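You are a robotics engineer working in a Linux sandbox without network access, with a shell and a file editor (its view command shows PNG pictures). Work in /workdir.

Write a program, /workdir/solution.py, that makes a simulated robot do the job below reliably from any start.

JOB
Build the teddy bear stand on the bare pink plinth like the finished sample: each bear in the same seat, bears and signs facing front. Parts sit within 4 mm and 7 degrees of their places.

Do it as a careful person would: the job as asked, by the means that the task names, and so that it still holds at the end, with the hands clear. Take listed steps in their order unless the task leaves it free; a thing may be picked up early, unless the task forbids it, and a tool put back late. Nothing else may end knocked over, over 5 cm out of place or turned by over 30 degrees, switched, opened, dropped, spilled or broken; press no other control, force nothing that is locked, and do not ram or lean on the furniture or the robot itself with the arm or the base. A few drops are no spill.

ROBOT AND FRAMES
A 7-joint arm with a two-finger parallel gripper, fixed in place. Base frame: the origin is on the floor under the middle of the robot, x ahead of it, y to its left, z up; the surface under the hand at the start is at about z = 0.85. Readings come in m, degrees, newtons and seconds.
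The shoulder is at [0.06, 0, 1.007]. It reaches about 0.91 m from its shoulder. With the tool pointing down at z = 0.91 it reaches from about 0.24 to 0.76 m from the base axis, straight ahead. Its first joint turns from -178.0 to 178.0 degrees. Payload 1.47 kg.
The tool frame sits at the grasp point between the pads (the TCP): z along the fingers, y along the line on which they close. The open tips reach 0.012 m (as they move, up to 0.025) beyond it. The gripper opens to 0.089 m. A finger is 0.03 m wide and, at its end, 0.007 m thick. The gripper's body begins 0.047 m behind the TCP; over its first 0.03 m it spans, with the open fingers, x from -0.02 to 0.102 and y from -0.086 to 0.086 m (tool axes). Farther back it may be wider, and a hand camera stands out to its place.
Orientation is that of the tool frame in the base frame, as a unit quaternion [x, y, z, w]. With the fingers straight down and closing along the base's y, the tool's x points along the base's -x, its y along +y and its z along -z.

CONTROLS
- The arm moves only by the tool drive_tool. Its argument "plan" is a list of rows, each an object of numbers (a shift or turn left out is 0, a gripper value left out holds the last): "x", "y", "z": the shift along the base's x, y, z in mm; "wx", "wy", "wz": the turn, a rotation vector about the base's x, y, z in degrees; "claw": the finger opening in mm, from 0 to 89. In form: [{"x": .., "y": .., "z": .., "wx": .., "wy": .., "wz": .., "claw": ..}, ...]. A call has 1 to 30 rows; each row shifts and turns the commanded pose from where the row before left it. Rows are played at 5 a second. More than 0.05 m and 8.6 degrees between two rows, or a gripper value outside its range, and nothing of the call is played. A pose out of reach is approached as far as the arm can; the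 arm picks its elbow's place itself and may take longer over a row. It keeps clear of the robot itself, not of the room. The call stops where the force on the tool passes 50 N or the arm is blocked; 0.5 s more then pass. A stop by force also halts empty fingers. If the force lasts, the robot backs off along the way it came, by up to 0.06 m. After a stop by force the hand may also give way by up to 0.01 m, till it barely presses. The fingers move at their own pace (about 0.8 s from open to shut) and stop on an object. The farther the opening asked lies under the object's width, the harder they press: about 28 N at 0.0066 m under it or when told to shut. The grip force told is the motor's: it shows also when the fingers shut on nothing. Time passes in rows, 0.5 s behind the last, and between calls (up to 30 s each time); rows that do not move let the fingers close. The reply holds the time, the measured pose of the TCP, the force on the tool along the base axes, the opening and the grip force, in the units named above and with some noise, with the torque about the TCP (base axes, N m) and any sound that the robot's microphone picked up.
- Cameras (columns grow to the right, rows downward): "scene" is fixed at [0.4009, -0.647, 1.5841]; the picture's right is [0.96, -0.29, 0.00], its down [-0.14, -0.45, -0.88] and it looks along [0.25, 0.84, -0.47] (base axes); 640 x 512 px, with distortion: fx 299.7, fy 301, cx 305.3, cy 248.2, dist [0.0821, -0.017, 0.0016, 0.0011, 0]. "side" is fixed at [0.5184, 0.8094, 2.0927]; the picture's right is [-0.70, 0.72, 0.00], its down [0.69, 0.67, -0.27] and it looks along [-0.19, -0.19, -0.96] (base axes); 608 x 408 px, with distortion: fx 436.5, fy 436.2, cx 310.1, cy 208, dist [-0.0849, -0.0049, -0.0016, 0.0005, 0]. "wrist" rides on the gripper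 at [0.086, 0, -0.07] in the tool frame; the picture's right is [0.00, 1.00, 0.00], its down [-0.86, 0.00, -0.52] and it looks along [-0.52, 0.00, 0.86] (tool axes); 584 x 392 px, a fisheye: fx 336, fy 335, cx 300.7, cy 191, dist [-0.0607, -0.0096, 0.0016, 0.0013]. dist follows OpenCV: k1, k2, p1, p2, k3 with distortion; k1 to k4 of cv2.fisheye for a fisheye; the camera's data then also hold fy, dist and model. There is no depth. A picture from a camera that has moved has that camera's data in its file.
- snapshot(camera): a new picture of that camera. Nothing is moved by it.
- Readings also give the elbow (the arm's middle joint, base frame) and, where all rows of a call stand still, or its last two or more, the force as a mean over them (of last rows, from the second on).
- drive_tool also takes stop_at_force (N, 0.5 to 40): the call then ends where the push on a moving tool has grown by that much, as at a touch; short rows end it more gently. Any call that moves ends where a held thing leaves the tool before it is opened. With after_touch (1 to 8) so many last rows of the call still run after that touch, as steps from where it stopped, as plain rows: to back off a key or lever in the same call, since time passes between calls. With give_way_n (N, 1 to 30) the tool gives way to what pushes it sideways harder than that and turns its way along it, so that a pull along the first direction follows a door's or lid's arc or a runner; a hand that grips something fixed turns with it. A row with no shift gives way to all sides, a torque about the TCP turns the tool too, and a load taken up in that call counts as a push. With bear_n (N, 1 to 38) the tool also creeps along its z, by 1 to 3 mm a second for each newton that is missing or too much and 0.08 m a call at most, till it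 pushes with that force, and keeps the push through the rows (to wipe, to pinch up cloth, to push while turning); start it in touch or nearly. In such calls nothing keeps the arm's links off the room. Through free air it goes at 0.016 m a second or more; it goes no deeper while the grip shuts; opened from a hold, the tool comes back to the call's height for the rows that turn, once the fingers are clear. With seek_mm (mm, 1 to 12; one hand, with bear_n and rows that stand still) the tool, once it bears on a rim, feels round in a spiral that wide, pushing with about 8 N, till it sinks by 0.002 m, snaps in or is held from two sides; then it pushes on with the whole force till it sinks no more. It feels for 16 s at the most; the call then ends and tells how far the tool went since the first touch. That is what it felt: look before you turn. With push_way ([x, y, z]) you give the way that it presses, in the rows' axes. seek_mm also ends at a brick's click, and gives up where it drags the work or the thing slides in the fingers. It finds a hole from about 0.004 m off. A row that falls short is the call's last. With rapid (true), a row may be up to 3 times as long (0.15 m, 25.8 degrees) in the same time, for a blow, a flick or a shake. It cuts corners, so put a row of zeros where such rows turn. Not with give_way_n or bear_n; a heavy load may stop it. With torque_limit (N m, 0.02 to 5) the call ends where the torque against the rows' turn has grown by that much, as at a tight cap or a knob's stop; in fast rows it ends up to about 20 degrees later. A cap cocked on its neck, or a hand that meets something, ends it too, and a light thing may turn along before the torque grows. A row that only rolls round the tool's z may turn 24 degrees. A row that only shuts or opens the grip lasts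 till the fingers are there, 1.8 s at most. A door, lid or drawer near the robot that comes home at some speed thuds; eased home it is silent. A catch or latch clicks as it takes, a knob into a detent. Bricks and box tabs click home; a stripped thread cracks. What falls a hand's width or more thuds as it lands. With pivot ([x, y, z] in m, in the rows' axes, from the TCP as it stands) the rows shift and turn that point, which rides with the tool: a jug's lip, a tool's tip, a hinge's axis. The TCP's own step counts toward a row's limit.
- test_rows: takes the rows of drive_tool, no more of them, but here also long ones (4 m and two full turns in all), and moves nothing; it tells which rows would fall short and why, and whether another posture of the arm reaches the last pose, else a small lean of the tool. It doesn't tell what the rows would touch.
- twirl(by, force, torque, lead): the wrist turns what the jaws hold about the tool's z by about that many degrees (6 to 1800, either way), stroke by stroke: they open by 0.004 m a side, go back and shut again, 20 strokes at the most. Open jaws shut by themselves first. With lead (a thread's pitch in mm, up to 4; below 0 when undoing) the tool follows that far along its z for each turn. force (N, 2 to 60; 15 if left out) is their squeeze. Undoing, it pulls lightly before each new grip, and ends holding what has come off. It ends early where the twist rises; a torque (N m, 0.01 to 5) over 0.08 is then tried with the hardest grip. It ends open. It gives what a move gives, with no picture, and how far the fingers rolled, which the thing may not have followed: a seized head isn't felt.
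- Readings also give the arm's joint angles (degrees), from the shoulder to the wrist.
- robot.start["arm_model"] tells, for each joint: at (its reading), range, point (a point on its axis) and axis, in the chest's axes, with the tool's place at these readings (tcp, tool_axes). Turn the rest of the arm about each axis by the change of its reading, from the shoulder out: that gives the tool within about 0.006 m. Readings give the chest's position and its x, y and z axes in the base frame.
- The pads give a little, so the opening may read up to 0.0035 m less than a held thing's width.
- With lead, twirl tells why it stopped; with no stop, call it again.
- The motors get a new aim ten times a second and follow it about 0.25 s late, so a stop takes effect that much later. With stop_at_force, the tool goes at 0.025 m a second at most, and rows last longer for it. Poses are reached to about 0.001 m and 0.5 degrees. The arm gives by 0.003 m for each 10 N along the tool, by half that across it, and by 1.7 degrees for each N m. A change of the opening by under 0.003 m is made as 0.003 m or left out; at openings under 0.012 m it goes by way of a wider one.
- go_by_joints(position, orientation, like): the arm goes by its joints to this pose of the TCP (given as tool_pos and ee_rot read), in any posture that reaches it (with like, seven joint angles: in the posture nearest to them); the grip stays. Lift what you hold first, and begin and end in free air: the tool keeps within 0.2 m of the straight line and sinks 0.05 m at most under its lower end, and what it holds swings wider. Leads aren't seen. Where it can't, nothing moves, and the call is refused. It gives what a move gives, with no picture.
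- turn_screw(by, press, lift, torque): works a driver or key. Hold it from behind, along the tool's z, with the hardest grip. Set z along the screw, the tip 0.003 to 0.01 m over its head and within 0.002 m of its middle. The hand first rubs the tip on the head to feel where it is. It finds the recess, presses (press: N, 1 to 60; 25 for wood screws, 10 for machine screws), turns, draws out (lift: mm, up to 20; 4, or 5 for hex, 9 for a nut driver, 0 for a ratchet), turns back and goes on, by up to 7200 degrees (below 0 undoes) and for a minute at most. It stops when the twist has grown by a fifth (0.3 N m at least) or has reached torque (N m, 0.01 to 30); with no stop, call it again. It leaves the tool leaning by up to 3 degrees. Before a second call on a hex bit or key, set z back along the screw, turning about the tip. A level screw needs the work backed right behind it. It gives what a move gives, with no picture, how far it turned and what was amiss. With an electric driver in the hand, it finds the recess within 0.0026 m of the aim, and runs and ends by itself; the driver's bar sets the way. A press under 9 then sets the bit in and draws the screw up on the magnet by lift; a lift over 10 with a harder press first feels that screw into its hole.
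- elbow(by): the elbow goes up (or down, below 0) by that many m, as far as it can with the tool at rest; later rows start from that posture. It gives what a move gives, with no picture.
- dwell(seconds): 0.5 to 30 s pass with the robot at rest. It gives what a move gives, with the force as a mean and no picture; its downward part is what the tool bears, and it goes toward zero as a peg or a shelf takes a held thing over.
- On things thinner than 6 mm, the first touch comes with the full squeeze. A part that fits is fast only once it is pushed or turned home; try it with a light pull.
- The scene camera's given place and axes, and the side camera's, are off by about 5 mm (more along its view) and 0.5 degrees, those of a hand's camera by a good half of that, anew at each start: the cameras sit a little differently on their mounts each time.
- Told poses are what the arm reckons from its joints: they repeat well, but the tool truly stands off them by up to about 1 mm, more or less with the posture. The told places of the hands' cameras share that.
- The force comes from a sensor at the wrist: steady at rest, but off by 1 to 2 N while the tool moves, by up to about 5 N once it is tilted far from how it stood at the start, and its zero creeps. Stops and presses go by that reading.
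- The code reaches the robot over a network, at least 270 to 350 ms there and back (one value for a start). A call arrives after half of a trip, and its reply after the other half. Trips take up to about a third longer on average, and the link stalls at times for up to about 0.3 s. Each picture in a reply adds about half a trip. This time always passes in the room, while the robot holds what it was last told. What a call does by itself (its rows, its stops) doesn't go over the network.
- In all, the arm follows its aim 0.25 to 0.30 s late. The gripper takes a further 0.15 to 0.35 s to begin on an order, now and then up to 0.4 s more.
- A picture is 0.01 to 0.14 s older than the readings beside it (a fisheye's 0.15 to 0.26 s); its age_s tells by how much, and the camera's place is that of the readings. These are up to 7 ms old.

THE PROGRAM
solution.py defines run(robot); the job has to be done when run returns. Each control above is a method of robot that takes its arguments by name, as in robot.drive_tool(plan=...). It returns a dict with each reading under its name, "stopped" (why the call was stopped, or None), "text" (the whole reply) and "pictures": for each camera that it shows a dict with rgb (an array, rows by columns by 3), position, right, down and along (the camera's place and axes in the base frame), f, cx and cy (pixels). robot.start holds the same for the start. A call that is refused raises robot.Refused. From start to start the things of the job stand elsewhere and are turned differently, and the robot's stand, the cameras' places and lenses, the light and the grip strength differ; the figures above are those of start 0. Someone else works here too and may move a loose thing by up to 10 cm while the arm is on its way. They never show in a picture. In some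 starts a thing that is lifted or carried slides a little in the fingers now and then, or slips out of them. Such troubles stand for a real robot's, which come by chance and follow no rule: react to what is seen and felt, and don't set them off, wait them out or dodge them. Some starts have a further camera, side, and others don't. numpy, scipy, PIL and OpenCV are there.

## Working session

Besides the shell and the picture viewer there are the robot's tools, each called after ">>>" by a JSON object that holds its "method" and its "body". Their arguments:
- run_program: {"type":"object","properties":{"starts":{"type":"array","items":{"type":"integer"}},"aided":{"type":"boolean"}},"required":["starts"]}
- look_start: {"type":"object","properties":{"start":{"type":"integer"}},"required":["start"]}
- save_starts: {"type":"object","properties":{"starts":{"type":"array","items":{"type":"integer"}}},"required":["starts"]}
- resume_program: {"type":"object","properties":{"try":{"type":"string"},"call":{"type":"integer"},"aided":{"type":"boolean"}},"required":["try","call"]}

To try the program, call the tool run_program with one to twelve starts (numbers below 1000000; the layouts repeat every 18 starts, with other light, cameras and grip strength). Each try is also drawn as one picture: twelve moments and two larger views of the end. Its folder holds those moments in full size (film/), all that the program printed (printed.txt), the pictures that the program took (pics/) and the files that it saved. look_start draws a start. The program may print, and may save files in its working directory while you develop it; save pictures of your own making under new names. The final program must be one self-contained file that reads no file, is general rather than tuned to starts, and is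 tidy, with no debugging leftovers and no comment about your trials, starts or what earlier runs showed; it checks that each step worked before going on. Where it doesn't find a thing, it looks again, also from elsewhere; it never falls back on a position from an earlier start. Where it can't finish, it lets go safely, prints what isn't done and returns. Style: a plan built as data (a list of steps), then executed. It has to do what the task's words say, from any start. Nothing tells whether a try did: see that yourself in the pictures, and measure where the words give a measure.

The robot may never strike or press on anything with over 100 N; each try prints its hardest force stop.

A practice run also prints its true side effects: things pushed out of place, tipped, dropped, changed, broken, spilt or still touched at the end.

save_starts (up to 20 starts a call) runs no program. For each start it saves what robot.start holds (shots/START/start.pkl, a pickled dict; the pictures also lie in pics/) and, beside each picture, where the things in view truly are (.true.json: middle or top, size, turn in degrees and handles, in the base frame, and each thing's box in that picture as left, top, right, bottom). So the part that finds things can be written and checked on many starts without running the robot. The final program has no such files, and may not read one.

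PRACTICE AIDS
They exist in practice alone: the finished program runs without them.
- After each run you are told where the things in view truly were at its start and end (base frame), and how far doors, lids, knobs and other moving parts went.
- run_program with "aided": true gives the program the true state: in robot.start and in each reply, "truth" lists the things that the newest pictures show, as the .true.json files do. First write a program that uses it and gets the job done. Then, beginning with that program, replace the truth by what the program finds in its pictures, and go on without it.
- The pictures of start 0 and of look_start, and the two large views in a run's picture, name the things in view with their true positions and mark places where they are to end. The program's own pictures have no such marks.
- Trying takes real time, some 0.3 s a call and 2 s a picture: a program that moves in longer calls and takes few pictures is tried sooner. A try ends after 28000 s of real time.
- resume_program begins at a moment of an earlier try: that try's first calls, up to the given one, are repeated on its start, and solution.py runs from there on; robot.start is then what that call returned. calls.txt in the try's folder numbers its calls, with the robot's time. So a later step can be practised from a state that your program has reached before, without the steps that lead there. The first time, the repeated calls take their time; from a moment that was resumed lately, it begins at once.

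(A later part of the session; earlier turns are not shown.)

```bash
cd /workdir && cat src/a_geometry.py src/b_models.py
```

```text
"""Builds the teddy bear stand on the bare plinth, after the finished sample.

Things are found in the wrist camera's pictures by fitting their shapes. The job is a list of
steps, each a part and its place on the plinth; every step is looked at before the next begins.
"""
import collections
import contextlib
import functools
import itertools
from dataclasses import dataclass, field

import cv2
import numpy as np
from scipy import ndimage
from scipy.optimize import linear_sum_assignment
from scipy.spatial import ConvexHull, cKDTree
from scipy.spatial.transform import Rotation

MM = 0.001
DEG = np.pi / 180
UP = np.array([0.0, 0.0, 1.0])
TABLE = 0.85


# ---------------------------------------------------------------- poses

def rot(vector):
    return cv2.Rodrigues(np.asarray(vector, float))[0]


def rotvec(matrix):
    return Rotation.from_matrix(matrix).as_rotvec()


def euler(x=0, y=0, z=0):
    """Turns about the fixed x, y and z axes, in that order, in degrees."""
    return rot([0, 0, z * DEG]) @ rot([0, y * DEG, 0]) @ rot([x * DEG, 0, 0])


def frame(axes=np.eye(3), origin=(0, 0, 0)):
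    pose = np.eye(4)
    pose[:3, :3], pose[:3, 3] = axes, origin
    return pose


def spot(x=0, y=0, z=0, yaw=0):
    """An upright pose from millimetres and degrees."""
    return frame(euler(z=yaw), np.array([x, y, z]) * MM)


def inv(pose):
    return frame(pose[:3, :3].T, -pose[:3, :3].T @ pose[:3, 3])


def trued(pose):
    """The pose with its axes made square again."""
    return frame(rot(rotvec(pose[:3, :3])), pose[:3, 3])


def twist(six):
    return frame(rot(six[3:]), six[:3])


def shifted(pose, by):
    return frame(pose[:3, :3], pose[:3, 3] + by)


def pivoted(pose, point, turn):
    return frame(rot(turn) @ pose[:3, :3], point + rot(turn) @ (pose[:3, 3] - point))


def apply(pose, points):
    return points @ pose[:3, :3].T + pose[:3, 3]


def gap(a, b):
    """Distance (m) and angle (degrees) between two poses."""
    cosine = (np.trace(a[:3, :3].T @ b[:3, :3]) - 1) / 2
    return np.linalg.norm(a[:3, 3] - b[:3, 3]), np.arccos(np.clip(cosine, -1, 1)) / DEG


def unit(vectors):
    return vectors / (np.linalg.norm(vectors, axis=-1, keepdims=True) + 1e-12)


def lattice(*axes):
    return np.stack(np.meshgrid(*axes, indexing='ij'), -1).reshape(-1, len(axes))


# ---------------------------------------------------------------- shapes

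class Shape:
    """A union of painted boxes and ellipsoids. Pieces without paint only hide others."""

    def __init__(self, oval, paint, centre, half, axes):
        self.oval, self.paint, self.centre, self.half, self.axes = oval, paint, centre, half, axes

    def __add__(self, other):
        return Shape(*(np.concatenate(pair) for pair in zip(vars(self).values(), vars(other).values())))

    def at(self, pose):
        """The shape at this pose. A stick shows its true white only where it lies and has the light on it."""
        paint = np.where(self.paint == 'stick', 'white', self.paint) if abs(pose[2, 2]) < 0.5 else self.paint
        return Shape(self.oval, paint, apply(pose, self.centre), self.half, pose[:3, :3] @ self.axes)

    def part(self, index):
        return Shape(*(values[[index]] for values in vars(self).values()))

    def blank(self):
        return Shape(self.oval, np.full(len(self.oval), ''), self.centre, self.half, self.axes)

    def paired(self):
        """This shape and its mirror image in x."""
        flip = np.diag([-1.0, 1, 1])
        return self + Shape(self.oval, self.paint, self.centre @ flip, self.half, flip @ self.axes @ flip)

    def corners(self):
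        """The eight corners of the box round each piece."""
        signs = lattice([-1, 1], [-1, 1], [-1, 1])
        return self.centre[:, None] + (signs * self.half[:, None]) @ self.axes.transpose(0, 2, 1)

    def cast(self, eye, rays):
        """For each ray, the piece that it meets first (-1: none) and after how many of its lengths."""
        first, depth = np.full(len(rays), -1), np.full(len(rays), np.inf)
        ways, offsets = unit(rays), self.centre - eye
        aside = (offsets ** 2).sum(1)[:, None] - (offsets @ ways.T) ** 2
        near = aside < (self.half ** 2).sum(1)[:, None]
        for i in np.flatnonzero(near.any(1)):
            scale, k = self.axes[i] / self.half[i], np.flatnonzero(near[i])
            o, d = -offsets[i] @ scale, rays[k] @ scale + 1e-12
            if self.oval[i]:
                a, b = (d * d).sum(1), d @ o
                root = b * b - a * (o @ o - 1)
                t, hit = (-b - np.sqrt(np.abs(root))) / a, root > 0
            else:
                t = ((-np.sign(d) - o) / d).max(1)
                hit = t < ((np.sign(d) - o) / d).min(1)
            hit &= (t > 0) & (t < depth[k])
            first[k[hit]], depth[k[hit]] = i, t[hit]
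        return first, depth

    def outline(self, eye, step):
        """Points on each painted piece's outline as seen from the eye, their tangents and pieces."""
        points, tangents, pieces = [], [], []
        for i in np.flatnonzero(self.paint != ''):
            span = self.axes[i] * self.half[i]
            o = (eye - self.centre[i]) @ self.axes[i] / self.half[i]
            if self.oval[i]:
                count = max(8, int(2 * np.pi * np.sort(self.half[i])[1:].mean() / step))
                angle = np.arange(count)[:, None] * 2 * np.pi / count
                a, b = np.linalg.svd(o[None])[2][1:]
                ring = np.sqrt(max(0, 1 - 1 / (o @ o))) * (np.cos(angle) * a + np.sin(angle) * b)
                lines = [(o / (o @ o) + ring, np.cos(angle) * b - np.sin(angle) * a)]
            else:
                lines = []
                for k, a, b in itertools.product(range(3), (-1, 1), (-1, 1)):
                    count = int(2 * self.half[i, k] / step)
                    if count > 1 and (o[k - 1] * a > 1) != (o[k - 2] * b > 1):
                        line = np.zeros((count, 3))
                        line[:, k] = np.linspace(-1, 1, count + 2)[1:-1]
                        line[:, k - 1], line[:, k - 2] = a, b
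                        lines.append((line, np.tile(np.eye(3)[k], (count, 1))))
            for line, along in lines:
                points.append(self.centre[i] + line @ span.T)
                tangents.append(along @ span.T)
                pieces.append(np.full(len(line), i))
        return np.vstack(points), np.vstack(tangents), np.concatenate(pieces)

    def skin(self, step=4 * MM):
        """Points spread over the surface."""
        points = []
        for oval, centre, half, axes in zip(self.oval, self.centre, self.half, self.axes):
            cube = lattice(*(np.linspace(-1, 1, int(2 * h / step) + 2) for h in half))
            cube = cube[np.abs(cube).max(1) == 1]
            points.append(centre + ((unit(cube) if oval else cube) * half) @ axes.T)
        points = np.vstack(points)
        return points[np.unique(np.round(points / step * 1.5), axis=0, return_index=True)[1]]

    def distance(self, points):
        """How far each point is from the boxes round the pieces; below zero inside."""
        out = np.abs(self.axes.transpose(0, 2, 1) @ (points.T - self.centre[..., None])) - self.half[..., None]
        return (np.sqrt((np.maximum(out, 0) ** 2).sum(1)) + np.minimum(out.max(1), 0)).min(0)


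def joined(shapes):
    return functools.reduce(Shape.__add__, shapes)


def piece(oval, paint, centre, half, angles):
    return Shape(np.array([oval]), np.array([paint]), np.array([centre]) * MM, np.array([half]) * MM,
                 euler(*angles)[None])


def box(paint, centre, half, angles=()):
    return piece(False, paint, centre, half, angles)


def ball(paint, centre, half, angles=()):
    return piece(True, paint, centre, half, angles)


# ---------------------------------------------------------------- the hand, in the tool frame

PALM = (box('', (4, 0, -62), (25, 51, 15)) + box('', (-5, 0, -114), (47, 50, 37)) + box('', (0, 0, -220), (44, 44, 70))
        + box('', (93, 0, -82), (21, 16, 20)) + box('', (60, 0, -110), (30, 6, 24)))
PAD = 15 * MM  # from a pad's middle to its sides and to its tip


def fingertip(opening):
    """How far the finger tips reach beyond the TCP."""
    return np.sqrt(0.055 ** 2 - (opening / 2 - 0.009) ** 2) - 0.0299


def fingers(opening):
    inner, tip = opening / 2 / MM, fingertip(opening) / MM
    return joined(box('', (0, side * (inner + thick / 2), tip - (a + b) / 2), (wide / 2, thick / 2, (b - a) / 2))
                  for a, b, wide, thick in ((0, 20, 31, 8), (20, 44, 33, 15), (44, 58, 34, 28), (58, 100, 18, 43))
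                  for side in (-1, 1))


def hand_axes(side, lean):
    """The hand pointing down, its camera towards that heading and its fingers leaning that way."""
    return euler(180, -lean, side)


# ---------------------------------------------------------------- the kit
# Millimetres, from the middle of each thing's foot; its front is towards -y.

@dataclass(eq=False)
class Grip:
    pose: np.ndarray  # of the TCP, in the part's frame
    width: float
    cost: float


QUARTERS, LEANS = (0, 90, 180, 270), range(-48, 65, 8)
HOVER = 0.015  # how far a part is lifted clear of what bore it


def grips(shape, ways, lie=np.eye(4), sound=lambda points: True):
    """Grips from (pads' middle, camera's side, lean, cost), each centred on what lies between the pads."""
    skin, found = apply(lie, shape.skin(2 * MM)), []
    for middle, side, lean, cost in ways:
        pose = frame(hand_axes(side, lean), np.array(middle) * MM)
        points = apply(inv(pose), skin)
        between = points[(np.abs(points[:, 0]) < PAD) & (points[:, 2] < PAD) & (points[:, 2] > -2 * PAD)]
        if len(between) and (width := np.ptp(between[:, 1])) < 0.076 and sound(between):
            pose = pose @ frame(origin=(0, between[:, 1].min() + width / 2, PAD - fingertip(width)))
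            if PALM.distance(apply(inv(pose), skin)).min() > 4 * MM:
                found.append(Grip(inv(lie) @ pose, width, cost))
    return found


def opposed(points):
    """Whether the pads would meet these points opposite each other, and not with their rims on a slope."""
    x, y, z = points.T
    inner = y[(np.abs(x) < PAD - 4 * MM) & (z < PAD - 4 * MM)]
    across = points[y > y.max() - 1.5 * MM].mean(0) - points[y < y.min() + 1.5 * MM].mean(0)
    return len(inner) > 0 and np.ptp(inner) > np.ptp(y) - 3.5 * MM and unit(across)[1] > np.cos(22 * DEG)


def pad_height(lean):
    """The least height of the pads' middle over a level top, in mm."""
    return 2 + 15 * np.cos(lean * DEG) + 15.5 * abs(np.sin(lean * DEG))


@dataclass(eq=False)
class Kind:
    shape: Shape  # its first piece has its main paint
    bulk: Shape  # the boxes that others keep clear of
    sides: int  # how many turns about z leave it the same
    patch: tuple  # height and size of the patch of main paint that gives it away
    foot: float = 0  # its height over the table as it is laid out
    sunk: float = 0  # how far it goes into or over what bears it
    grips: list = field(default_factory=list)
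    holds: tuple = ()  # the heights at which it can be taken when it has fallen over
    lettered: bool = False

    @property
    def lift(self):
        return (self.sunk + HOVER) * UP

    def skin(self):
        return self.shape.skin() if self.holds else self.bulk.skin(max(4 * MM, self.bulk.half[:, 2].max() / 6))

    def middle(self):
        return self.skin.mean(0)

    def rests(self):
        """The poses in which it can lie on a level top, with its middle over the origin."""
        faces = ConvexHull(self.skin).equations
        ups, heights = -faces[:, :3], -faces @ np.r_[self.middle, 1]
        stable = (ups @ ups.T * heights - heights[:, None]).max(0) < 0.1 * MM
        rests = []
        for i in sorted(np.flatnonzero(stable & (heights < np.where(ups[:, 2] > 0.9, 0.07, 0.03))), key=heights.item):
            if all(alike[2, :3] @ ups[i] < np.cos(25 * DEG) for rest in rests for alike in self.alike(rest)):
                turn = Rotation.align_vectors([UP], [ups[i]])[0].as_matrix()
                rests.append(frame(turn, heights[i] * UP - turn @ self.middle))
        return rests

    def rest_like(self, pose):
        """The way of lying that is nearest to how it is tilted at this pose."""
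        return max((lie for rest in self.rests for lie in self.alike(rest)), key=lambda lie: lie[2, :3] @ pose[2, :3])

    def alike(self, pose, sides=None):
        """The poses that leave it the same as this one."""
        return [pose @ spot(yaw=angle) for angle in range(0, 360, 360 // (sides or self.sides))]

    def ways_at(self, pose, heights, sides, leans, spares):
        """Ways to take it as it lies: at these of its heights, from these sides, this far over the lowest grip."""
        floor, heading = apply(pose, self.skin)[:, 2].min() / MM, np.arctan2(pose[1, 2], pose[0, 2]) / DEG
        points = [apply(pose, height * MM * UP) / MM for height in heights]
        return dict.fromkeys(((x, y, max(z, floor + pad_height(lean) + spare)), heading + side, lean, rank / 2 + spare / 8)
                             for rank, (x, y, z) in enumerate(points) for side in sides for lean in leans for spare in spares)

    def grips_at(self, pose):
        """Its grips at this pose. If it has fallen over they go across it, as it lies and as it would lie flat."""
        if upright(pose) or not self.holds:
            return self.grips
        flat = self.rest_like(pose)
        return [grip for lie in [pose] + [flat] * int(flat[2, :3] @ pose[2, :3] < np.cos(6 * DEG))
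                for grip in grips(self.shape, self.ways_at(lie, self.holds, (0, 180), LEANS, (0, 3)), lie)]

    def makeshifts(self, pose):
        """Further grips, from any side, that will do to get it out of a corner where it has fallen."""
        heights = sorted(np.arange(12, self.skin[:, 2].max() / MM - 10, 12.5), key=lambda h: abs(h * MM - self.middle[2]))
        return grips(self.shape, self.ways_at(pose, heights, range(0, 360, 30), (-24, 0, 24, 48), (0, 8)), pose, opposed)


def upright(pose):
    return pose[2, 2] > np.cos(35 * DEG)


def hole(paint, x, y, z, width):
    return box(paint, (x, y, z), (width / 2, width / 2, 0.03))


def dot(paint, x, y, z, radius):
    return ball(paint, (x, y, z + 0.02), (radius, radius, 0.1))


def rod(paint, bottom, top, width):
    return box(paint, (0, 0, (bottom + top) / 2), (width / 2, width / 2, (top - bottom) / 2))


def slab(paint, length, width, height):
    """A flat block, known by its top alone."""
    return (box(paint, (0, 0, height - 0.05), (length / 2, width / 2, 0.05))
            + box('', (0, 0, height / 2 - 0.05), (length / 2, width / 2, height / 2 - 0.05)))


def post(height, foot):
    shape = (rod('red', 0.5, height - 11.5, 19.8) + rod('red', height - 12, height - 1.8, 12)
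             + rod('red', height - 8, height, 8.4))
    bulk = rod('', 0, height - 11, 20) + rod('', height - 11, height, 12)
    ways = [((0, 0, height - down), side, lean, cost)
            for down, cost in ((25, 0), (13, 0.6)) for side in QUARTERS for lean in LEANS]
    return Kind(shape, bulk, 4, (height / 2 * MM, 8 * MM), foot * MM, 18 * MM, grips(bulk, ways),
                (height - 28, height / 2, 25))


def step(length, marks, sides, offsets):
    shape = slab('white', length, 58, 12) + marks
    ways = [((x, 0, pad_height(lean)), side, lean, abs(x) / 40)
            for x in offsets for side in range(0, 360, 360 // sides) for lean in LEANS]
    return Kind(shape, shape.part(1), sides, (12 * MM, (12 + length / 9) * MM), 0, 11 * MM, grips(shape.part(1), ways))


def sign(plate, width, top):
    stick = rod('stick', 0.4, 116, 11.8)
    bulk = stick + box('', (0, 0, (top + 108) / 2), (width / 2, 2, (top - 108) / 2))
    ways = [((0, 0, top - 21), side, lean, max(lean, 0) / 30) for side in (0, 180) for lean in LEANS]
    return Kind(plate + stick, bulk, 1, (140 * MM, 10 * MM), 6 * MM, 18 * MM, grips(bulk, ways), (85, 65), lettered=True)


def bear(fur, heart):
    shape = (ball(fur, (0, 3.3, 51.8), (19.4, 15.7, 16.2), (-6,)) + ball(fur, (0, -10.6, 49), (7.1, 8, 4), (-21,))
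             + ball(fur, (0, 6.8, 19.5), (20.3, 17, 19.5)) + ball(fur, (0, 9.5, 6.3), (20.1, 17.3, 4))
             + (ball(fur, (14.2, 4.8, 65.3), (7.1, 4.9, 7.7))
                + ball(fur, (19.7, -2.7, 29.1), (7, 14.2, 7.6), (15, 9, -6))
                + ball(fur, (14.6, -10.2, 6.3), (9, 16.1, 6.8), (0, 0, 19))
                + ball(fur, (19.2, -21.5, 9.3), (8.5, 6.6, 10), (-14, 0, 18))
                + ball(heart, (3.1, -14.4, 27.5), (8.3, 6.1, 13.6), (0, 50))
                + ball('dark', (7.3, -11, 57.4), (1.9, 1.7, 1.9))).paired())
    bulk = box('', (0, 0, 19), (27, 27, 19)) + box('', (0, 1, 55), (21, 18, 18))
    ways = [((0, 4, 60), side, lean, 0 if side % 180 == 90 else 0.8) for side in range(0, 360, 45) for lean in LEANS]
    return Kind(shape, bulk, 1, (40 * MM, 14 * MM), grips=grips(shape, ways), holds=(56,))


def base(shape):
    return Kind(shape, shape.part(1), 1, (shape.centre[0, 2], 0.4 * shape.half[0, 0]))


PLINTH = base(slab('plinth', 270, 194, 26) + hole('socket', 0, 65.5, 26, 22) + dot('white', 0, -60, 26, 27)
              + (hole('socket', 85, 3.5, 26, 22) + hole('socket', 100, 71.5, 26, 14)
                 + dot('white', 80, -60, 26, 27)).paired())
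HOLDER = base(slab('wood', 180, 96, 24) + hole('dark', 60, -28.6, 24, 22).paired())
SHORT_POST = post(74, 0)
FRAME = {
    'left post': (SHORT_POST, spot(-85, 3.5, 8)),
    'right post': (SHORT_POST, spot(85, 3.5, 8)),
    'long step': (step(210, (hole('hole', 85, 0, 12, 14) + dot('rose', 38, 0, 12, 25.8)).paired(), 2, (0, -25, 25)),
                  spot(0, 3.5, 71)),
    'tall post': (post(129, 6), spot(0, 65.5, 8)),
    'square step': (step(58, hole('hole', 0, 0, 12, 14), 4, (0,)), spot(0, 65.5, 126)),
}
SIGNS = {
    'sale sign': sign(box('lemon', (0, 0, 141), (27, 2, 33.5)), 54, 174),
    'heart sign': sign(ball('red', (0, 0, 133), (14, 1.5, 20)) + box('red', (0, 0, 146), (33.5, 2, 6))
                       + box('red', (0, 0, 133), (15, 2, 15), (0, 45))
                       + (ball('red', (18.1, 0, 143.7), (16.8, 1.5, 19.8), (0, 18.6))
                          + ball('red', (12.1, 0, 128.1), (11.3, 1.5, 27.6), (0, 47.5))).paired(), 70, 161),
}
BEARS = {f'{fur} bear': bear(fur, heart) for fur, heart in (
    ('red', 'white'), ('yellow', 'brown'), ('purple', 'berry'), ('pink', 'berry'), ('white', 'red'), ('brown', 'berry'))}
SEATS = [spot(0, -60, 26), spot(-80, -60, 26), spot(80, -60, 26), spot(-38, 3.5, 83), spot(38, 3.5, 83), spot(0, 65.5, 138)]
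SIGN_SOCKETS = [spot(100, 71.5, 8), spot(-100, 71.5, 8)]


def sample():
    """The finished stand, with bears of no colour and without its signs."""
    seated = BEARS['red bear'].shape.blank()
    shape = joined([PLINTH.shape] + [kind.shape.at(place) for kind, place in FRAME.values()] + [seated.at(s) for s in SEATS])
    bulk = box('', (0, 0, 50), (135, 97, 50)) + box('', (0, 35, 128), (135, 62, 28)) + box('', (0, 66, 184), (135, 30, 28))
    return Kind(shape, bulk, 1, PLINTH.patch)


SAMPLE = sample()
```

```bash
cd /workdir && cat src/c_vision.py
```

```text
# ---------------------------------------------------------------- seeing

# Colour relative to the table's, and the least and most of it that light and shade leave.
PALETTE = {
    'table': ((1, 1, 1), 0.55, 1.3), 'white': ((0.94, 0.96, 1.07), 0.6, 1.5),
    'plinth': ((1.03, 0.5, 0.7), 0.5, 1.25), 'rose': ((1.21, 1.03, 1.22), 0.7, 1.2),
    'red': ((0.75, 0.26, 0.32), 0.5, 1.5), 'pink': ((0.9, 0.66, 0.82), 0.55, 1.35),
    'yellow': ((0.81, 0.72, 0.4), 0.55, 1.4), 'purple': ((0.55, 0.45, 0.78), 0.5, 1.5),
    'brown': ((0.55, 0.41, 0.33), 0.5, 1.4), 'lemon': ((1.1, 1.01, 0.18), 0.5, 1.3), 'stick': ((0.95, 0.92, 0.98), 0.5, 1.4),
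    'berry': ((0.78, 0.39, 0.52), 0.5, 1.4),
    'wood': ((0.81, 0.69, 0.53), 0.65, 1.3), 'hole': ((0.42, 0.41, 0.41), 0.4, 1.6),
    'socket': ((0.36, 0.17, 0.23), 0.3, 1.6), 'dark': ((0.3, 0.26, 0.22), 0, 1.3),
    'floor': ((0.29, 0.31, 0.36), 0.2, 1.9),
}
EVEN = 0.3  # a fit to a paint that speaks neither for nor against it
RESTING = np.array([10 * MM, 10 * MM, 0.3 * MM, 0.1 * DEG, 0.1 * DEG, 20 * DEG])  # how far a pose may be off
LYING = np.array([10 * MM, 10 * MM, 1 * MM, 3 * DEG, 3 * DEG, 20 * DEG])
FREE = np.array([10 * MM] * 3 + [10 * DEG] * 3)


def tool_pose(reading):
    return frame(Rotation.from_quat(reading['ee_rot']).as_matrix(), reading['tool_pos'])


class Camera:
    """What all wrist pictures share: the lens, the colour cast and how the camera sits on its mount."""

    def __init__(self, picture):
        self.focal = np.array([picture['f'], picture['fy']])
        self.middle = np.array([picture['cx'], picture['cy']])
        self.bend = np.r_[picture['dist'][3::-1], 1]
        self.mount = np.eye(4)
        self.seats, self.tints = [], []
        self.level = 170.0

    @staticmethod
    def told(picture):
        axes = np.array([picture['right'], picture['down'], picture['along']]).T
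        return frame(Rotation.from_matrix(axes).as_matrix(), picture['position'])

    @property
    def seat(self):
        """The camera's told pose in the tool frame."""
        return twist(np.median(self.seats, axis=0))

    def project(self, points):
        off = np.hypot(points[..., 0], points[..., 1]) + 1e-12
        angle = np.minimum(np.arctan2(off, points[..., 2]), 1.6)
        return points[..., :2] * (angle * np.polyval(self.bend, angle ** 2) / off)[..., None] * self.focal + self.middle

    def white(self, rgb):
        """The table's colour in this picture. The first pictures that show much of it settle its tint."""
        pixels = rgb[::3, ::3].reshape(-1, 3) + 1.0
        light = pixels.mean(1)
        tint = pixels / light[:, None]
        pale = (tint.min(1) > 0.55 * tint.max(1)) & (light > max(60, np.median(light))) & (pixels.max(1) < 252)
        if not self.tints or (len(self.tints) < 9 and pale.mean() > 0.25):
            self.tints.append(np.median(tint[pale] if pale.any() else tint, axis=0))
        cast = np.median(self.tints, axis=0)
        table = (np.abs(tint - cast).max(1) < 0.03) & (light > 60)
        if table.mean() > 0.03:
            self.level = np.percentile(light[table], 60)
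        return (cast * self.level).astype(np.float32)


class View:
    """One wrist picture."""

    def __init__(self, camera, picture, reading):
        self.camera, self.rgb, self.told = camera, picture['rgb'], camera.told(picture)
        seat = inv(tool_pose(reading)) @ self.told
        camera.seats.append(np.r_[seat[:3, 3], rotvec(seat[:3, :3])])
        self.tool = self.told @ inv(camera.seat)
        self.white = camera.white(self.rgb)
        self.shade = 0.45 if self.tool[2, 3] < TABLE + 0.25 else 1  # what a hand this low leaves of the light
        self.maps = {}
        hidden = np.zeros(self.rgb.shape[:2], np.uint8)
        for corners in fingers(reading['opening']).at(self.tool).corners():
            cv2.fillConvexPoly(hidden, cv2.convexHull(self.project(corners).astype(np.int32)), 1)
        hidden[[0, -12]], hidden[-12:], hidden[:, [0, -1]] = 1, 1, 1
        self.open = cv2.dilate(hidden, np.ones((11, 11), np.uint8)) == 0

    @property
    def pose(self):
        return self.told @ self.camera.mount

    @property
    def eye(self):
        return self.pose[:3, 3]

    def project(self, points):
        return self.camera.project(apply(inv(self.pose), points))

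    def pick(self, image, pixels):
        """The image's values at these pixels; its border stands for what lies outside."""
        rows, columns = image.shape[:2]
        return image[np.clip(pixels[..., 1] + 0.5, 0, rows - 1).astype(int),
                     np.clip(pixels[..., 0] + 0.5, 0, columns - 1).astype(int)]

    def shows(self, points):
        return self.pick(self.open, self.project(points))

    def like(self, paint):
        """For each pixel, from 0 to 1, how well it fits the paint."""
        if paint not in self.maps:
            colour, least, most = PALETTE[paint]
            colour = np.float32(colour)
            seen = cv2.GaussianBlur(self.rgb.astype(np.float32), (0, 0), 0.7)
            sound = (seen < 250).astype(np.float32)
            seen /= self.white
            burnt = cv2.split((1 - sound) * seen / colour)
            amount = (sound * seen) @ colour / (sound @ colour ** 2 + 1e-6)
            amount = np.clip(np.max([amount, *burnt], axis=0), least * self.shade, most)
            miss = seen - np.minimum(amount[..., None] * colour, 255 / self.white)
            paler = np.float32(unit(1 - colour * colour.sum() / (colour @ colour)))
            gloss = (miss @ paler) ** 2
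            far = ((miss * miss) @ np.ones(3, np.float32) - gloss) / 0.03 ** 2 + gloss / (0.025 + 0.22 * colour.std()) ** 2
            fit = 1 / (1 + (far / 2) ** 2)
            if paint == 'white':
                fit *= fit / (fit + self.like('table') / 2 + 1e-3)
            self.maps[paint] = np.where(self.open, fit, EVEN).astype(np.float16)
        return self.maps[paint]

    def contour(self, shape):
        """Visible outline points, their pixels and outward normals, pixels a metre outwards, and paints."""
        eye = self.eye
        pixel = np.linalg.norm(shape.centre[0] - eye) / self.camera.focal[0]
        points, tangents, pieces = shape.outline(eye, 2.2 * pixel)
        out = np.cross(unit(tangents), unit(points - eye))
        spaced = np.diff(np.cumsum(np.linalg.norm(out, axis=1)).astype(int), prepend=0) > 0
        points, tangents, pieces, out = points[spaced], tangents[spaced], pieces[spaced], unit(out[spaced])
        out *= np.sign(((points - shape.centre[pieces]) * out).sum(1))[:, None]
        inner, _ = shape.cast(eye, points - 0.6 * pixel * out - eye)
        outer, depth = shape.cast(eye, points + 0.9 * pixel * out - eye)
        paints = np.r_[shape.paint, ['air']]
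        pixels = self.project(points)
        keep = (inner == pieces) & (paints[outer] != paints[pieces]) & (depth > 0.98) & self.pick(self.open, pixels)
        points, pixels, out = points[keep], pixels[keep], out[keep]
        normals = unit(self.project(points + 1e-4 * unit(tangents[keep])) - pixels)[:, ::-1] * [1, -1]
        gain = ((self.project(points + 1e-4 * out) - pixels) * normals).sum(1) / 1e-4
        return points, pixels, normals * np.sign(gain)[:, None], out * np.abs(gain)[:, None], paints[pieces[keep]]

    def edges(self, pixels, normals, paints, reach):
        """How far along each normal the paint's edge lies, and how clear that edge is (0 to 1)."""
        steps = np.arange(-reach - 2, reach + 2.1, 0.5)
        lines = (pixels[:, None] + steps[:, None] * normals[:, None]).astype(np.float32)
        side = np.float32(normals[:, None, ::-1] * [1, -1])
        image = self.rgb.astype(np.float32)
        tones = sum(cv2.remap(image, lines + k * side, None, cv2.INTER_LINEAR) for k in (-1, 0, 1)) / 3 / self.white
        slope = np.gradient(tones, axis=1) * 2
        sharp = np.linalg.norm(2 * slope - slope.mean(2, keepdims=True), axis=2)
        inside = np.zeros_like(sharp)
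        for paint in set(paints):
            k = paints == paint
            inside[k] = self.pick(self.like(paint), lines[k] - 2 * normals[k, None])
        merit = np.sqrt(sharp) * (0.35 + inside) * np.exp(-0.5 * (steps / reach) ** 2) * self.pick(self.open, lines)
        merit[:, 1:-1] *= (sharp[:, 1:-1] >= sharp[:, :-2]) & (sharp[:, 1:-1] >= sharp[:, 2:])
        best, row = merit[:, 4:-4].argmax(1) + 4, np.arange(len(pixels))
        window = best[:, None] + np.arange(-4, 5)
        rise = np.gradient(tones ** 2.2, axis=1)
        weight = (rise[row[:, None], window] * rise[row, best][:, None]).sum(2)
        weight = np.maximum(weight - 0.25 * weight.max(1, keepdims=True), 0) + 1e-12
        clear = np.clip(sharp[row, best] / 0.03 - 0.5, 0, 1) * (merit[row, best] > 0)
        return (weight * steps[window]).sum(1) / weight.sum(1), clear * np.clip(0.3 + 2 * inside[row, best], 0, 1)


def fit(shape, pose, views, slack=RESTING, about=None, hiding=None, reaches=(5, 4, 3, 2, 2), mount=False):
    """Moves the pose till the shape's outline lies on the pictures' edges, and with mount the camera too.

    slack tells how far the pose may be off, along and round the axes of the frame about (else the base's).
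    Gives the pose and the share of the outline that lies on an edge.
    """
    about = frame(origin=pose[:3, 3]) if about is None else about
    camera, local, share = views[0].camera, inv(about) @ pose, 0
    slack = np.r_[slack, [4 * MM] * 3 + [0.5 * DEG] * 3 if mount else [1e-9] * 6]
    moved = np.zeros(12)
    for reach in reaches:
        placed = shape.at(about @ local)
        rows, misses, clears, weights, bounds = [], [], [], [], []
        for view in views:
            points, pixels, normals, gain, paints = view.contour(placed + hiding if hiding else placed)
            if len(points) < 5:
                continue
            miss, clear = view.edges(pixels, normals, paints, reach)
            rows.append(np.hstack([sign * part @ axes[:3, :3] for sign, axes in ((1, about), (-1, view.pose))
                                   for part in (gain, np.cross(points - axes[:3, 3], gain))]))
            misses.append(miss)
            clears.append(clear)
            weights.append(clear * min(1, 40 / len(miss)))
            bounds.append(np.hypot(0.5, 0.4 * MM * np.linalg.norm(gain, axis=1)))
        if not rows:
            return pose, 0
        rows, misses, clears, weights, bounds = map(np.concatenate, (rows, misses, clears, weights, bounds))
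        step = np.zeros(12)
        for _ in range(6):
            weight = weights / bounds ** 2 / (1 + ((misses - rows @ step) / np.maximum(bounds, reach / 2 - 0.5)) ** 2)
            step = np.linalg.solve(rows.T * weight @ rows + np.diag(slack ** -2),
                                   rows.T * weight @ misses - moved / slack ** 2)
        moved += step
        about = about @ twist(step[:6])
        camera.mount = camera.mount @ twist(step[6:])
        share = np.mean(clears * (np.abs(misses - rows @ step) < 1.3 * bounds))
    return trued(about @ local), share


def resemblance(shape, view, shifts, hiding=None):
    """How well the picture's colours fit the shape, from -1 to 1, at each of these shifts of it."""
    corners = shape.corners().reshape(-1, 3)
    middle, size = (corners.min(0) + corners.max(0)) / 2, np.linalg.norm(np.ptp(corners, axis=0))
    across = np.linalg.svd((middle - view.eye)[None])[2][1:]
    line = np.linspace(-0.55, 0.55, 40) * size
    points = middle + lattice(line, line) @ across
    pieces, depth = shape.cast(view.eye, points - view.eye)
    solid = pieces >= 0
    main = solid & np.isin(shape.paint[pieces], (shape.paint[0], ''))
    ring = ndimage.binary_dilation(main.reshape(40, 40), iterations=2).ravel() & ~solid
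    if hiding:
        solid &= depth < hiding.cast(view.eye, points - view.eye)[1] + 1e-3
    paints = np.where(solid, shape.paint[pieces], '')
    areas = [(paint, paints == paint, np.sqrt((paints == paint).sum())) for paint in set(paints) - {''}]
    total = sum(weight for _, _, weight in areas) + 1e-9
    pixels, moves = view.project(points), view.project(middle + shifts) - view.project(middle)
    score = np.zeros(len(shifts))
    for paint, area, weight in areas + [(shape.paint[0], ring, -0.6 * total)] * bool(ring.any()):
        fits = view.pick(view.like(paint), pixels[area] + moves[:, None])
        score += (fits.mean(1, dtype=np.float32) - EVEN) * weight / total
    return score / 0.88


def match(shape, poses, views, shifts=np.zeros((1, 3)), hiding=None):
    """The best of these poses at the best of these shifts, and its resemblance."""
    scores = np.array([np.mean([resemblance(shape.at(pose), view, shifts, hiding) for view in views], 0) for pose in poses])
    i, j = np.unravel_index(scores.argmax(), scores.shape)
    return shifted(poses[i], shifts[j]), scores[i, j]


def slides(radius, count=6):
    line = np.linspace(-radius, radius, 2 * count + 1)
    return lattice(line, line, [0])


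def turns(pose, angles):
    return [frame(euler(z=angle) @ pose[:3, :3], pose[:3, 3]) for angle in angles]


def chart(paint, points, views):
    """For each point, how well the pictures that show it agree on this paint there."""
    votes, voters = np.zeros(len(points)), np.zeros(len(points))
    for view in views:
        near = np.flatnonzero(np.abs(points - view.eye).max(1) < 0.7)
        pixels = view.project(points[near])
        seen = view.pick(view.open, pixels)
        votes[near] += view.pick(view.like(paint), pixels) * seen
        voters[near] += seen
    return votes / (voters + 0.5)


def blobs(paint, height, size, views):
    """Places over the table with a patch of this paint, about this size, at this height; the clearest first."""
    cell = max(4 * MM, size / 4)
    line = (np.arange(4 * int(0.55 / cell)) + 0.5) * cell - 1.1
    ground = lattice(line[1::4], line[1::4], [TABLE])
    coarse = (chart('table', ground, views) + chart('plinth', ground, views) / 2).reshape(len(line) // 4, -1)
    top = np.kron(ndimage.gaussian_filter(coarse, (0.03 + size) / cell / 4), np.ones((4, 4)))
    points, patch = lattice(line, line, [height]), np.zeros_like(top)
    patch[top > 0.02] = chart(paint, points[top.ravel() > 0.02], views)
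    score = ndimage.gaussian_filter(patch, size / cell) - ndimage.gaussian_filter(patch, 2.5 * size / cell)
    peaks = np.flatnonzero((score == ndimage.maximum_filter(score, int(3 * size / cell))) & (score > 0.02) & (top > 0.1))
    return points[peaks[np.argsort(-score.ravel()[peaks])]]
```

```bash
cd /workdir && cat src/d_scene.py
```

```text
# ---------------------------------------------------------------- what stands where

@dataclass(eq=False)
class Thing:
    name: str
    kind: Kind
    pose: np.ndarray = None  # None while it is lost or in the hand
    last: np.ndarray = None  # its pose when it was lost
    met: bool = True  # whether it has ever been found; if not, it is part of the clutter

    @property
    def middle(self):
        return apply(self.last if self.pose is None else self.pose, self.kind.middle)

    def lose(self, last):
        self.pose, self.last = None, last


@dataclass(eq=False)
class Sighting:
    pose: np.ndarray
    colour: float  # the resemblance
    outline: float  # the share of the outline that lies on edges

    @property
    def merit(self):
        return self.outline + self.colour / 2

    @property
    def likely(self):
        return (self.colour > 0.15 and self.outline > 0.38 and self.merit > 0.55) or (self.colour > 0 and self.outline > 0.7)

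    @property
    def good(self):
        return self.likely and self.merit > 0.66

    @property
    def certain(self):
        return self.colour > 0.2 and self.merit > 0.8


def best_of(sightings):
    return max(sightings, key=lambda seen: seen.merit, default=Sighting(None, 0, 0))


def best_views(point, views, count=3):
    """The views that show this point best: near, central and not behind the fingers."""
    around = point + lattice(*[[-0.025, 0, 0.025]] * 3)

    def cost(view):
        aside = np.linalg.norm(view.project(point) - view.camera.middle) / 400
        return np.linalg.norm(point - view.eye) * (1 + aside ** 2) + 1 - view.shows(around).mean()
    return sorted((view for view in views if view.shows(point)), key=cost)[:count]


def judge(kind, pose, views, slack=RESTING, hiding=None, about=None):
    """Fits a thing to the pictures from this pose on."""
    pose, outline = fit(kind.shape, pose, views, slack, about, hiding)
    return Sighting(pose, match(kind.shape, [pose], views, hiding=hiding)[1], outline)


def sight(kind, poses, views, radius, hiding=None):
    """Looks for a thing within the radius of one of these poses."""
    pose, colour = match(kind.shape, poses, views, slides(radius, 5))
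    if colour < 0.1:
        return Sighting(pose, colour, 0)
    pose, _ = match(kind.shape, turns(pose, (0, -5, 5)), views, slides(radius / 5, 3))
    return judge(kind, pose, views, hiding=hiding)


def sight_fallen(kind, point, floor, views, hiding=None):
    """Looks for a thing that lies in any way on this floor, or leans there, with its patch near the point."""
    shifts, guesses = slides(max(1.5 * kind.patch[1], 0.8 * kind.shape.half[0].max()), 5), []
    for rest in kind.rests:
        poses = [shifted(pose, np.r_[(point - apply(pose, kind.patch[0] * UP))[:2], floor])
                 for pose in turns(rest, range(0, 360, 15))]
        guesses += [match(kind.shape, half, views, shifts) for half in (poses[:12], poses[12:])]
    guesses.sort(key=lambda guess: -guess[1])
    sightings = []
    for pose, colour in guesses[:6]:
        if colour < max(0.1, guesses[0][1] - 0.2):
            break
        for angle in (14, 10, 7, 4):
            poses = [pivoted(pose, apply(pose, kind.middle), angle * DEG * axis)
                     for axis in (0 * UP, *np.eye(3), *-np.eye(3))]
            pose, _ = match(kind.shape, poses, views, lattice(*[[-0.5, 0, 0.5]] * 3) * angle * MM)
        pose = judge(kind, pose, views, FREE, hiding).pose
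        sightings.append(judge(kind, pose, views, FREE, hiding))
    return best_of(sightings)


def lettered_side(pose, views):
    """A sign's pose with its front on the side that bears the lettering."""
    points = apply(pose, lattice(np.linspace(-14, 14, 15), [0], np.linspace(128, 148, 11)) * MM)
    vote = 0
    for view in views:
        facing = -unit(view.eye - points.mean(0)) @ pose[:3, 1]
        if view.shows(points).all():
            tones = view.pick(view.rgb, view.project(points))[:, 1] / view.white[1]
            vote += facing ** 3 * (min(tones.std(), 0.12) - 0.06)
    return pose if vote >= 0 else pose @ spot(yaw=180)


def read_sample(pose, views, kinds, places):
    """Which of these kinds the sample has at each of these places, and the least lead over another reading."""
    scores = np.zeros((len(places), len(kinds)))
    for i, place in enumerate(places):
        for j, kind in enumerate(kinds.values()):
            seeing = best_views(apply(pose @ place, kind.patch[0] * UP), views)
            scores[i, j] = match(kind.shape, [pose @ place], seeing, slides(3 * MM, 1))[1] if seeing else 0
    rows, chosen = linear_sum_assignment(-scores)
    kept = scores[rows, chosen]
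    swapped = scores[:, chosen] + scores[:, chosen].T - kept - kept[:, None]
    return [list(kinds)[j] for j in chosen], -swapped[np.triu_indices(len(places), 1)].max()


class Scene:
    """The things of the job, and the room that everything else on the table takes up."""

    def __init__(self):
        self.plinth, self.sample, self.holder = Thing('plinth', PLINTH), Thing('sample', SAMPLE), Thing('holder', HOLDER)
        kinds = {**{name: kind for name, (kind, _) in FRAME.items()}, **SIGNS, **BEARS}
        self.parts = {name: Thing(name, kind) for name, kind in kinds.items()}
        self.things = [self.plinth, self.sample, self.holder, *self.parts.values()]
        self.clutter = np.zeros((0, 3))  # points on whatever else stands on the table
        self.bare = np.zeros((0, 3))  # points of the table where something can be set down

    def others(self, thing=None):
        return [other for other in self.things if other is not thing and other.pose is not None]

    def hiding(self, thing, pose):
        """The known things near this pose, as something that can only hide the thing."""
        near = [other.kind.shape.at(other.pose) for other in self.others(thing)
                if np.linalg.norm(other.middle - pose[:3, 3]) < 0.22]
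        return joined(near).blank() if near else None

    def taken(self, thing, pose):
        """Whether the thing, at this pose, would lie within another."""
        bulk, bulks = thing.kind.bulk.at(pose), [other.kind.bulk.at(other.pose) for other in self.others(thing)]
        return any(min(other.distance(bulk.centre).min(), bulk.distance(other.centre).min()) < -3 * MM for other in bulks)

    def seeing(self, thing, point, views):
        """The best views of the thing at this point, but for those in which clutter would hide it."""
        def clear(way, offsets=self.clutter - point):
            along = np.clip(offsets @ way / (way @ way), 0, 1)
            return np.linalg.norm(offsets - along[:, None] * way, axis=1).min(initial=1) > 8 * MM
        return best_views(point, [view for view in views if not thing.met or clear(view.eye - point)])

    def floor(self, point):
        """The height of the level top under this point."""
        tops = [other.kind.bulk.at(other.pose) for other in self.others()
                if not other.kind.holds and other is not self.sample]
        return max([TABLE] + [2 - top.cast(np.r_[point[:2], 2], -UP[None])[1][0] for top in tops])

    def exposed(self, thing, view):
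        """The share of the thing that neither the fingers nor known things hide in this view."""
        points, hiding = apply(thing.pose, thing.kind.skin[::5]), self.hiding(thing, thing.pose)
        return np.mean(view.shows(points) & (hiding is None or hiding.cast(view.eye, points - view.eye)[1] > 0.99))

    def on_plinth(self, point):
        x, y, _ = apply(inv(self.plinth.pose), point)
        return (np.abs([x, y]) < PLINTH.bulk.half[0, :2]).all()

    def move_plinth(self, pose):
        change = pose @ inv(self.plinth.pose)
        for thing in [other for other in self.others() if self.on_plinth(other.middle)]:
            thing.pose = trued(change @ thing.pose)

    def examine(self, thing, point, views, fallen):
        """The best sighting of the thing with its patch near this point, where no known thing is."""
        kind, (height, size) = thing.kind, thing.kind.patch
        pose, seeing = frame(origin=(*point[:2], max(TABLE, point[2] - height))), self.seeing(thing, point, views)
        if not seeing:
            return best_of([])
        hiding = self.hiding(thing, pose)
        radius = max(1.4 * size, 0.8 * kind.shape.half[0, 0])
        sightings = [sight(kind, turns(pose, range(0, 360 // kind.sides, 15)), seeing, radius, hiding)]
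        if fallen and point[2] < self.floor(point) + 0.08:
            sightings.append(sight_fallen(kind, point, self.floor(point), seeing, hiding))
        seen = best_of(seen for seen in sightings if seen.outline and not self.taken(thing, seen.pose))
        if seen.outline:
            count = min(len(seeing), len(self.seeing(thing, apply(seen.pose, height * UP), views)))
            seen.outline = min(seen.outline, 0.4 * count)
        if kind.lettered and seen.outline:
            seen.pose = lettered_side(seen.pose, views)
        print('   ', thing.name, point.round(3), round(seen.colour, 2), round(seen.outline, 2), seen.outline and round(np.arccos(seen.pose[2, 2] * .999999) / DEG))  #D
        return seen

    def patches(self, thing, height, views):
        """The patches of the thing's paint at this height that are within reach and on no known thing."""
        points = blobs(thing.kind.shape.paint[0], height, thing.kind.patch[1], views)
        radius = np.hypot(points[:, 0], points[:, 1])
        points = points[(radius > 0.3) & (radius < 0.9)]
        for other in self.others(thing):
            points = points[other.kind.bulk.at(other.pose).distance(points) > 0]
        return list(points)

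    def leads(self, thing, views, fallen=False):
        """Sightings of the thing, standing on the table or else fallen anywhere; the best first."""
        kind, sightings = thing.kind, []
        points = self.patches(thing, TABLE + kind.foot + kind.patch[0], views)[:4 if fallen else 15]
        if fallen:
            lying = 1.5 * min(apply(rest, kind.middle)[2] for rest in kind.rests)
            for floor in {TABLE} | {round(self.floor(other.middle), 3) for other in self.others()}:
                standing = {kind.patch[0], kind.patch[0] - kind.sunk} if floor > TABLE else set()
                points += [point for height in standing | {lying} for point in self.patches(thing, floor + height, views)[:10]
                           if abs(self.floor(point) - floor) < 0.01]
            points.sort(key=lambda point: np.linalg.norm(point - thing.middle))
        for point in points:
            if any(seen.good and kind.bulk.at(seen.pose).distance(point[None])[0] < 0.01 for seen in sightings):
                continue
            sightings.append(self.examine(thing, point, views, fallen))
            if sightings[-1].certain:
                break
        return sorted((seen for seen in sightings if seen.merit > 0.35), key=lambda seen: -seen.merit)

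    def carve(self, views):
        """Takes as clutter all room over the table through which no picture shows table, floor or a known thing."""
        cell = 0.01
        line, heights = np.arange(-1.1, 1.1, cell), TABLE + np.arange(0.015, 0.3, cell)
        points = lattice(line, line, heights)
        radius = np.hypot(points[:, 0], points[:, 1])
        left, seen = np.flatnonzero((radius > 0.3) & (radius < 1.05)), np.zeros(len(points), np.uint8)
        for view in views:
            depth = self.free_depth(view)
            pixels = view.project(points[left])
            shown = view.pick(view.open, pixels)
            seen[left] += shown
            left = left[~shown | (np.linalg.norm(points[left] - view.eye, axis=1) > view.pick(depth, pixels))]
        solid = np.zeros(len(points), bool)
        solid[left] = seen[left] > 1
        solid = ndimage.binary_opening(solid.reshape(len(line), len(line), -1), np.ones((2, 2, 2)))
        solid &= ndimage.binary_dilation(solid[..., :4].any(2))[..., None]
        solid = ndimage.binary_propagation(solid & (heights == heights[0]), mask=solid)
        self.clutter = points[(solid & ~ndimage.binary_erosion(solid)).ravel()]

        ground = lattice(line, line, [TABLE])
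        bare = chart('table', ground, views) > 0.3
        for part in self.others():
            if part.kind.grips:
                bare |= part.kind.bulk.at(part.pose).distance(ground) < 0.02
        bare = ndimage.binary_erosion(ndimage.binary_closing(bare.reshape(len(line), -1)), iterations=3)
        self.bare = ground[bare.ravel()]

    def free_depth(self, view):
        """For each pixel, how far from the camera there is surely nothing unknown."""
        def areas(mask, gaps, least):
            mask = cv2.morphologyEx(mask.astype(np.uint8), cv2.MORPH_OPEN, np.ones((3, 3)))
            mask = cv2.morphologyEx(mask, cv2.MORPH_CLOSE, np.ones((gaps, gaps)))
            return cv2.morphologyEx(mask, cv2.MORPH_OPEN, np.ones((least, least)))
        bare = areas((view.like('table') > 0.6) | (view.rgb.min(2) > 248), 5, 7) | areas(view.like('floor') > 0.6, 9, 45)
        depth = cv2.dilate(bare, np.ones((3, 3))).astype(np.float32) * 9
        for thing in self.others():
            bulk = thing.kind.bulk.at(thing.pose)
            bulk.half = bulk.half + 4 * MM
            for i, centre in enumerate(bulk.centre):
                outline = cv2.convexHull(view.project(bulk.part(i).skin(0.03)).astype(np.int32))
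                inside = cv2.fillConvexPoly(np.zeros_like(bare), outline, 1) > 0
                depth[inside] = np.maximum(depth[inside], np.linalg.norm(centre - view.eye) + np.linalg.norm(bulk.half[i]))
        return depth

    def obstacles(self, but=None):
        return np.vstack([self.clutter] + [apply(other.pose, other.kind.skin) for other in self.others(but)])
```

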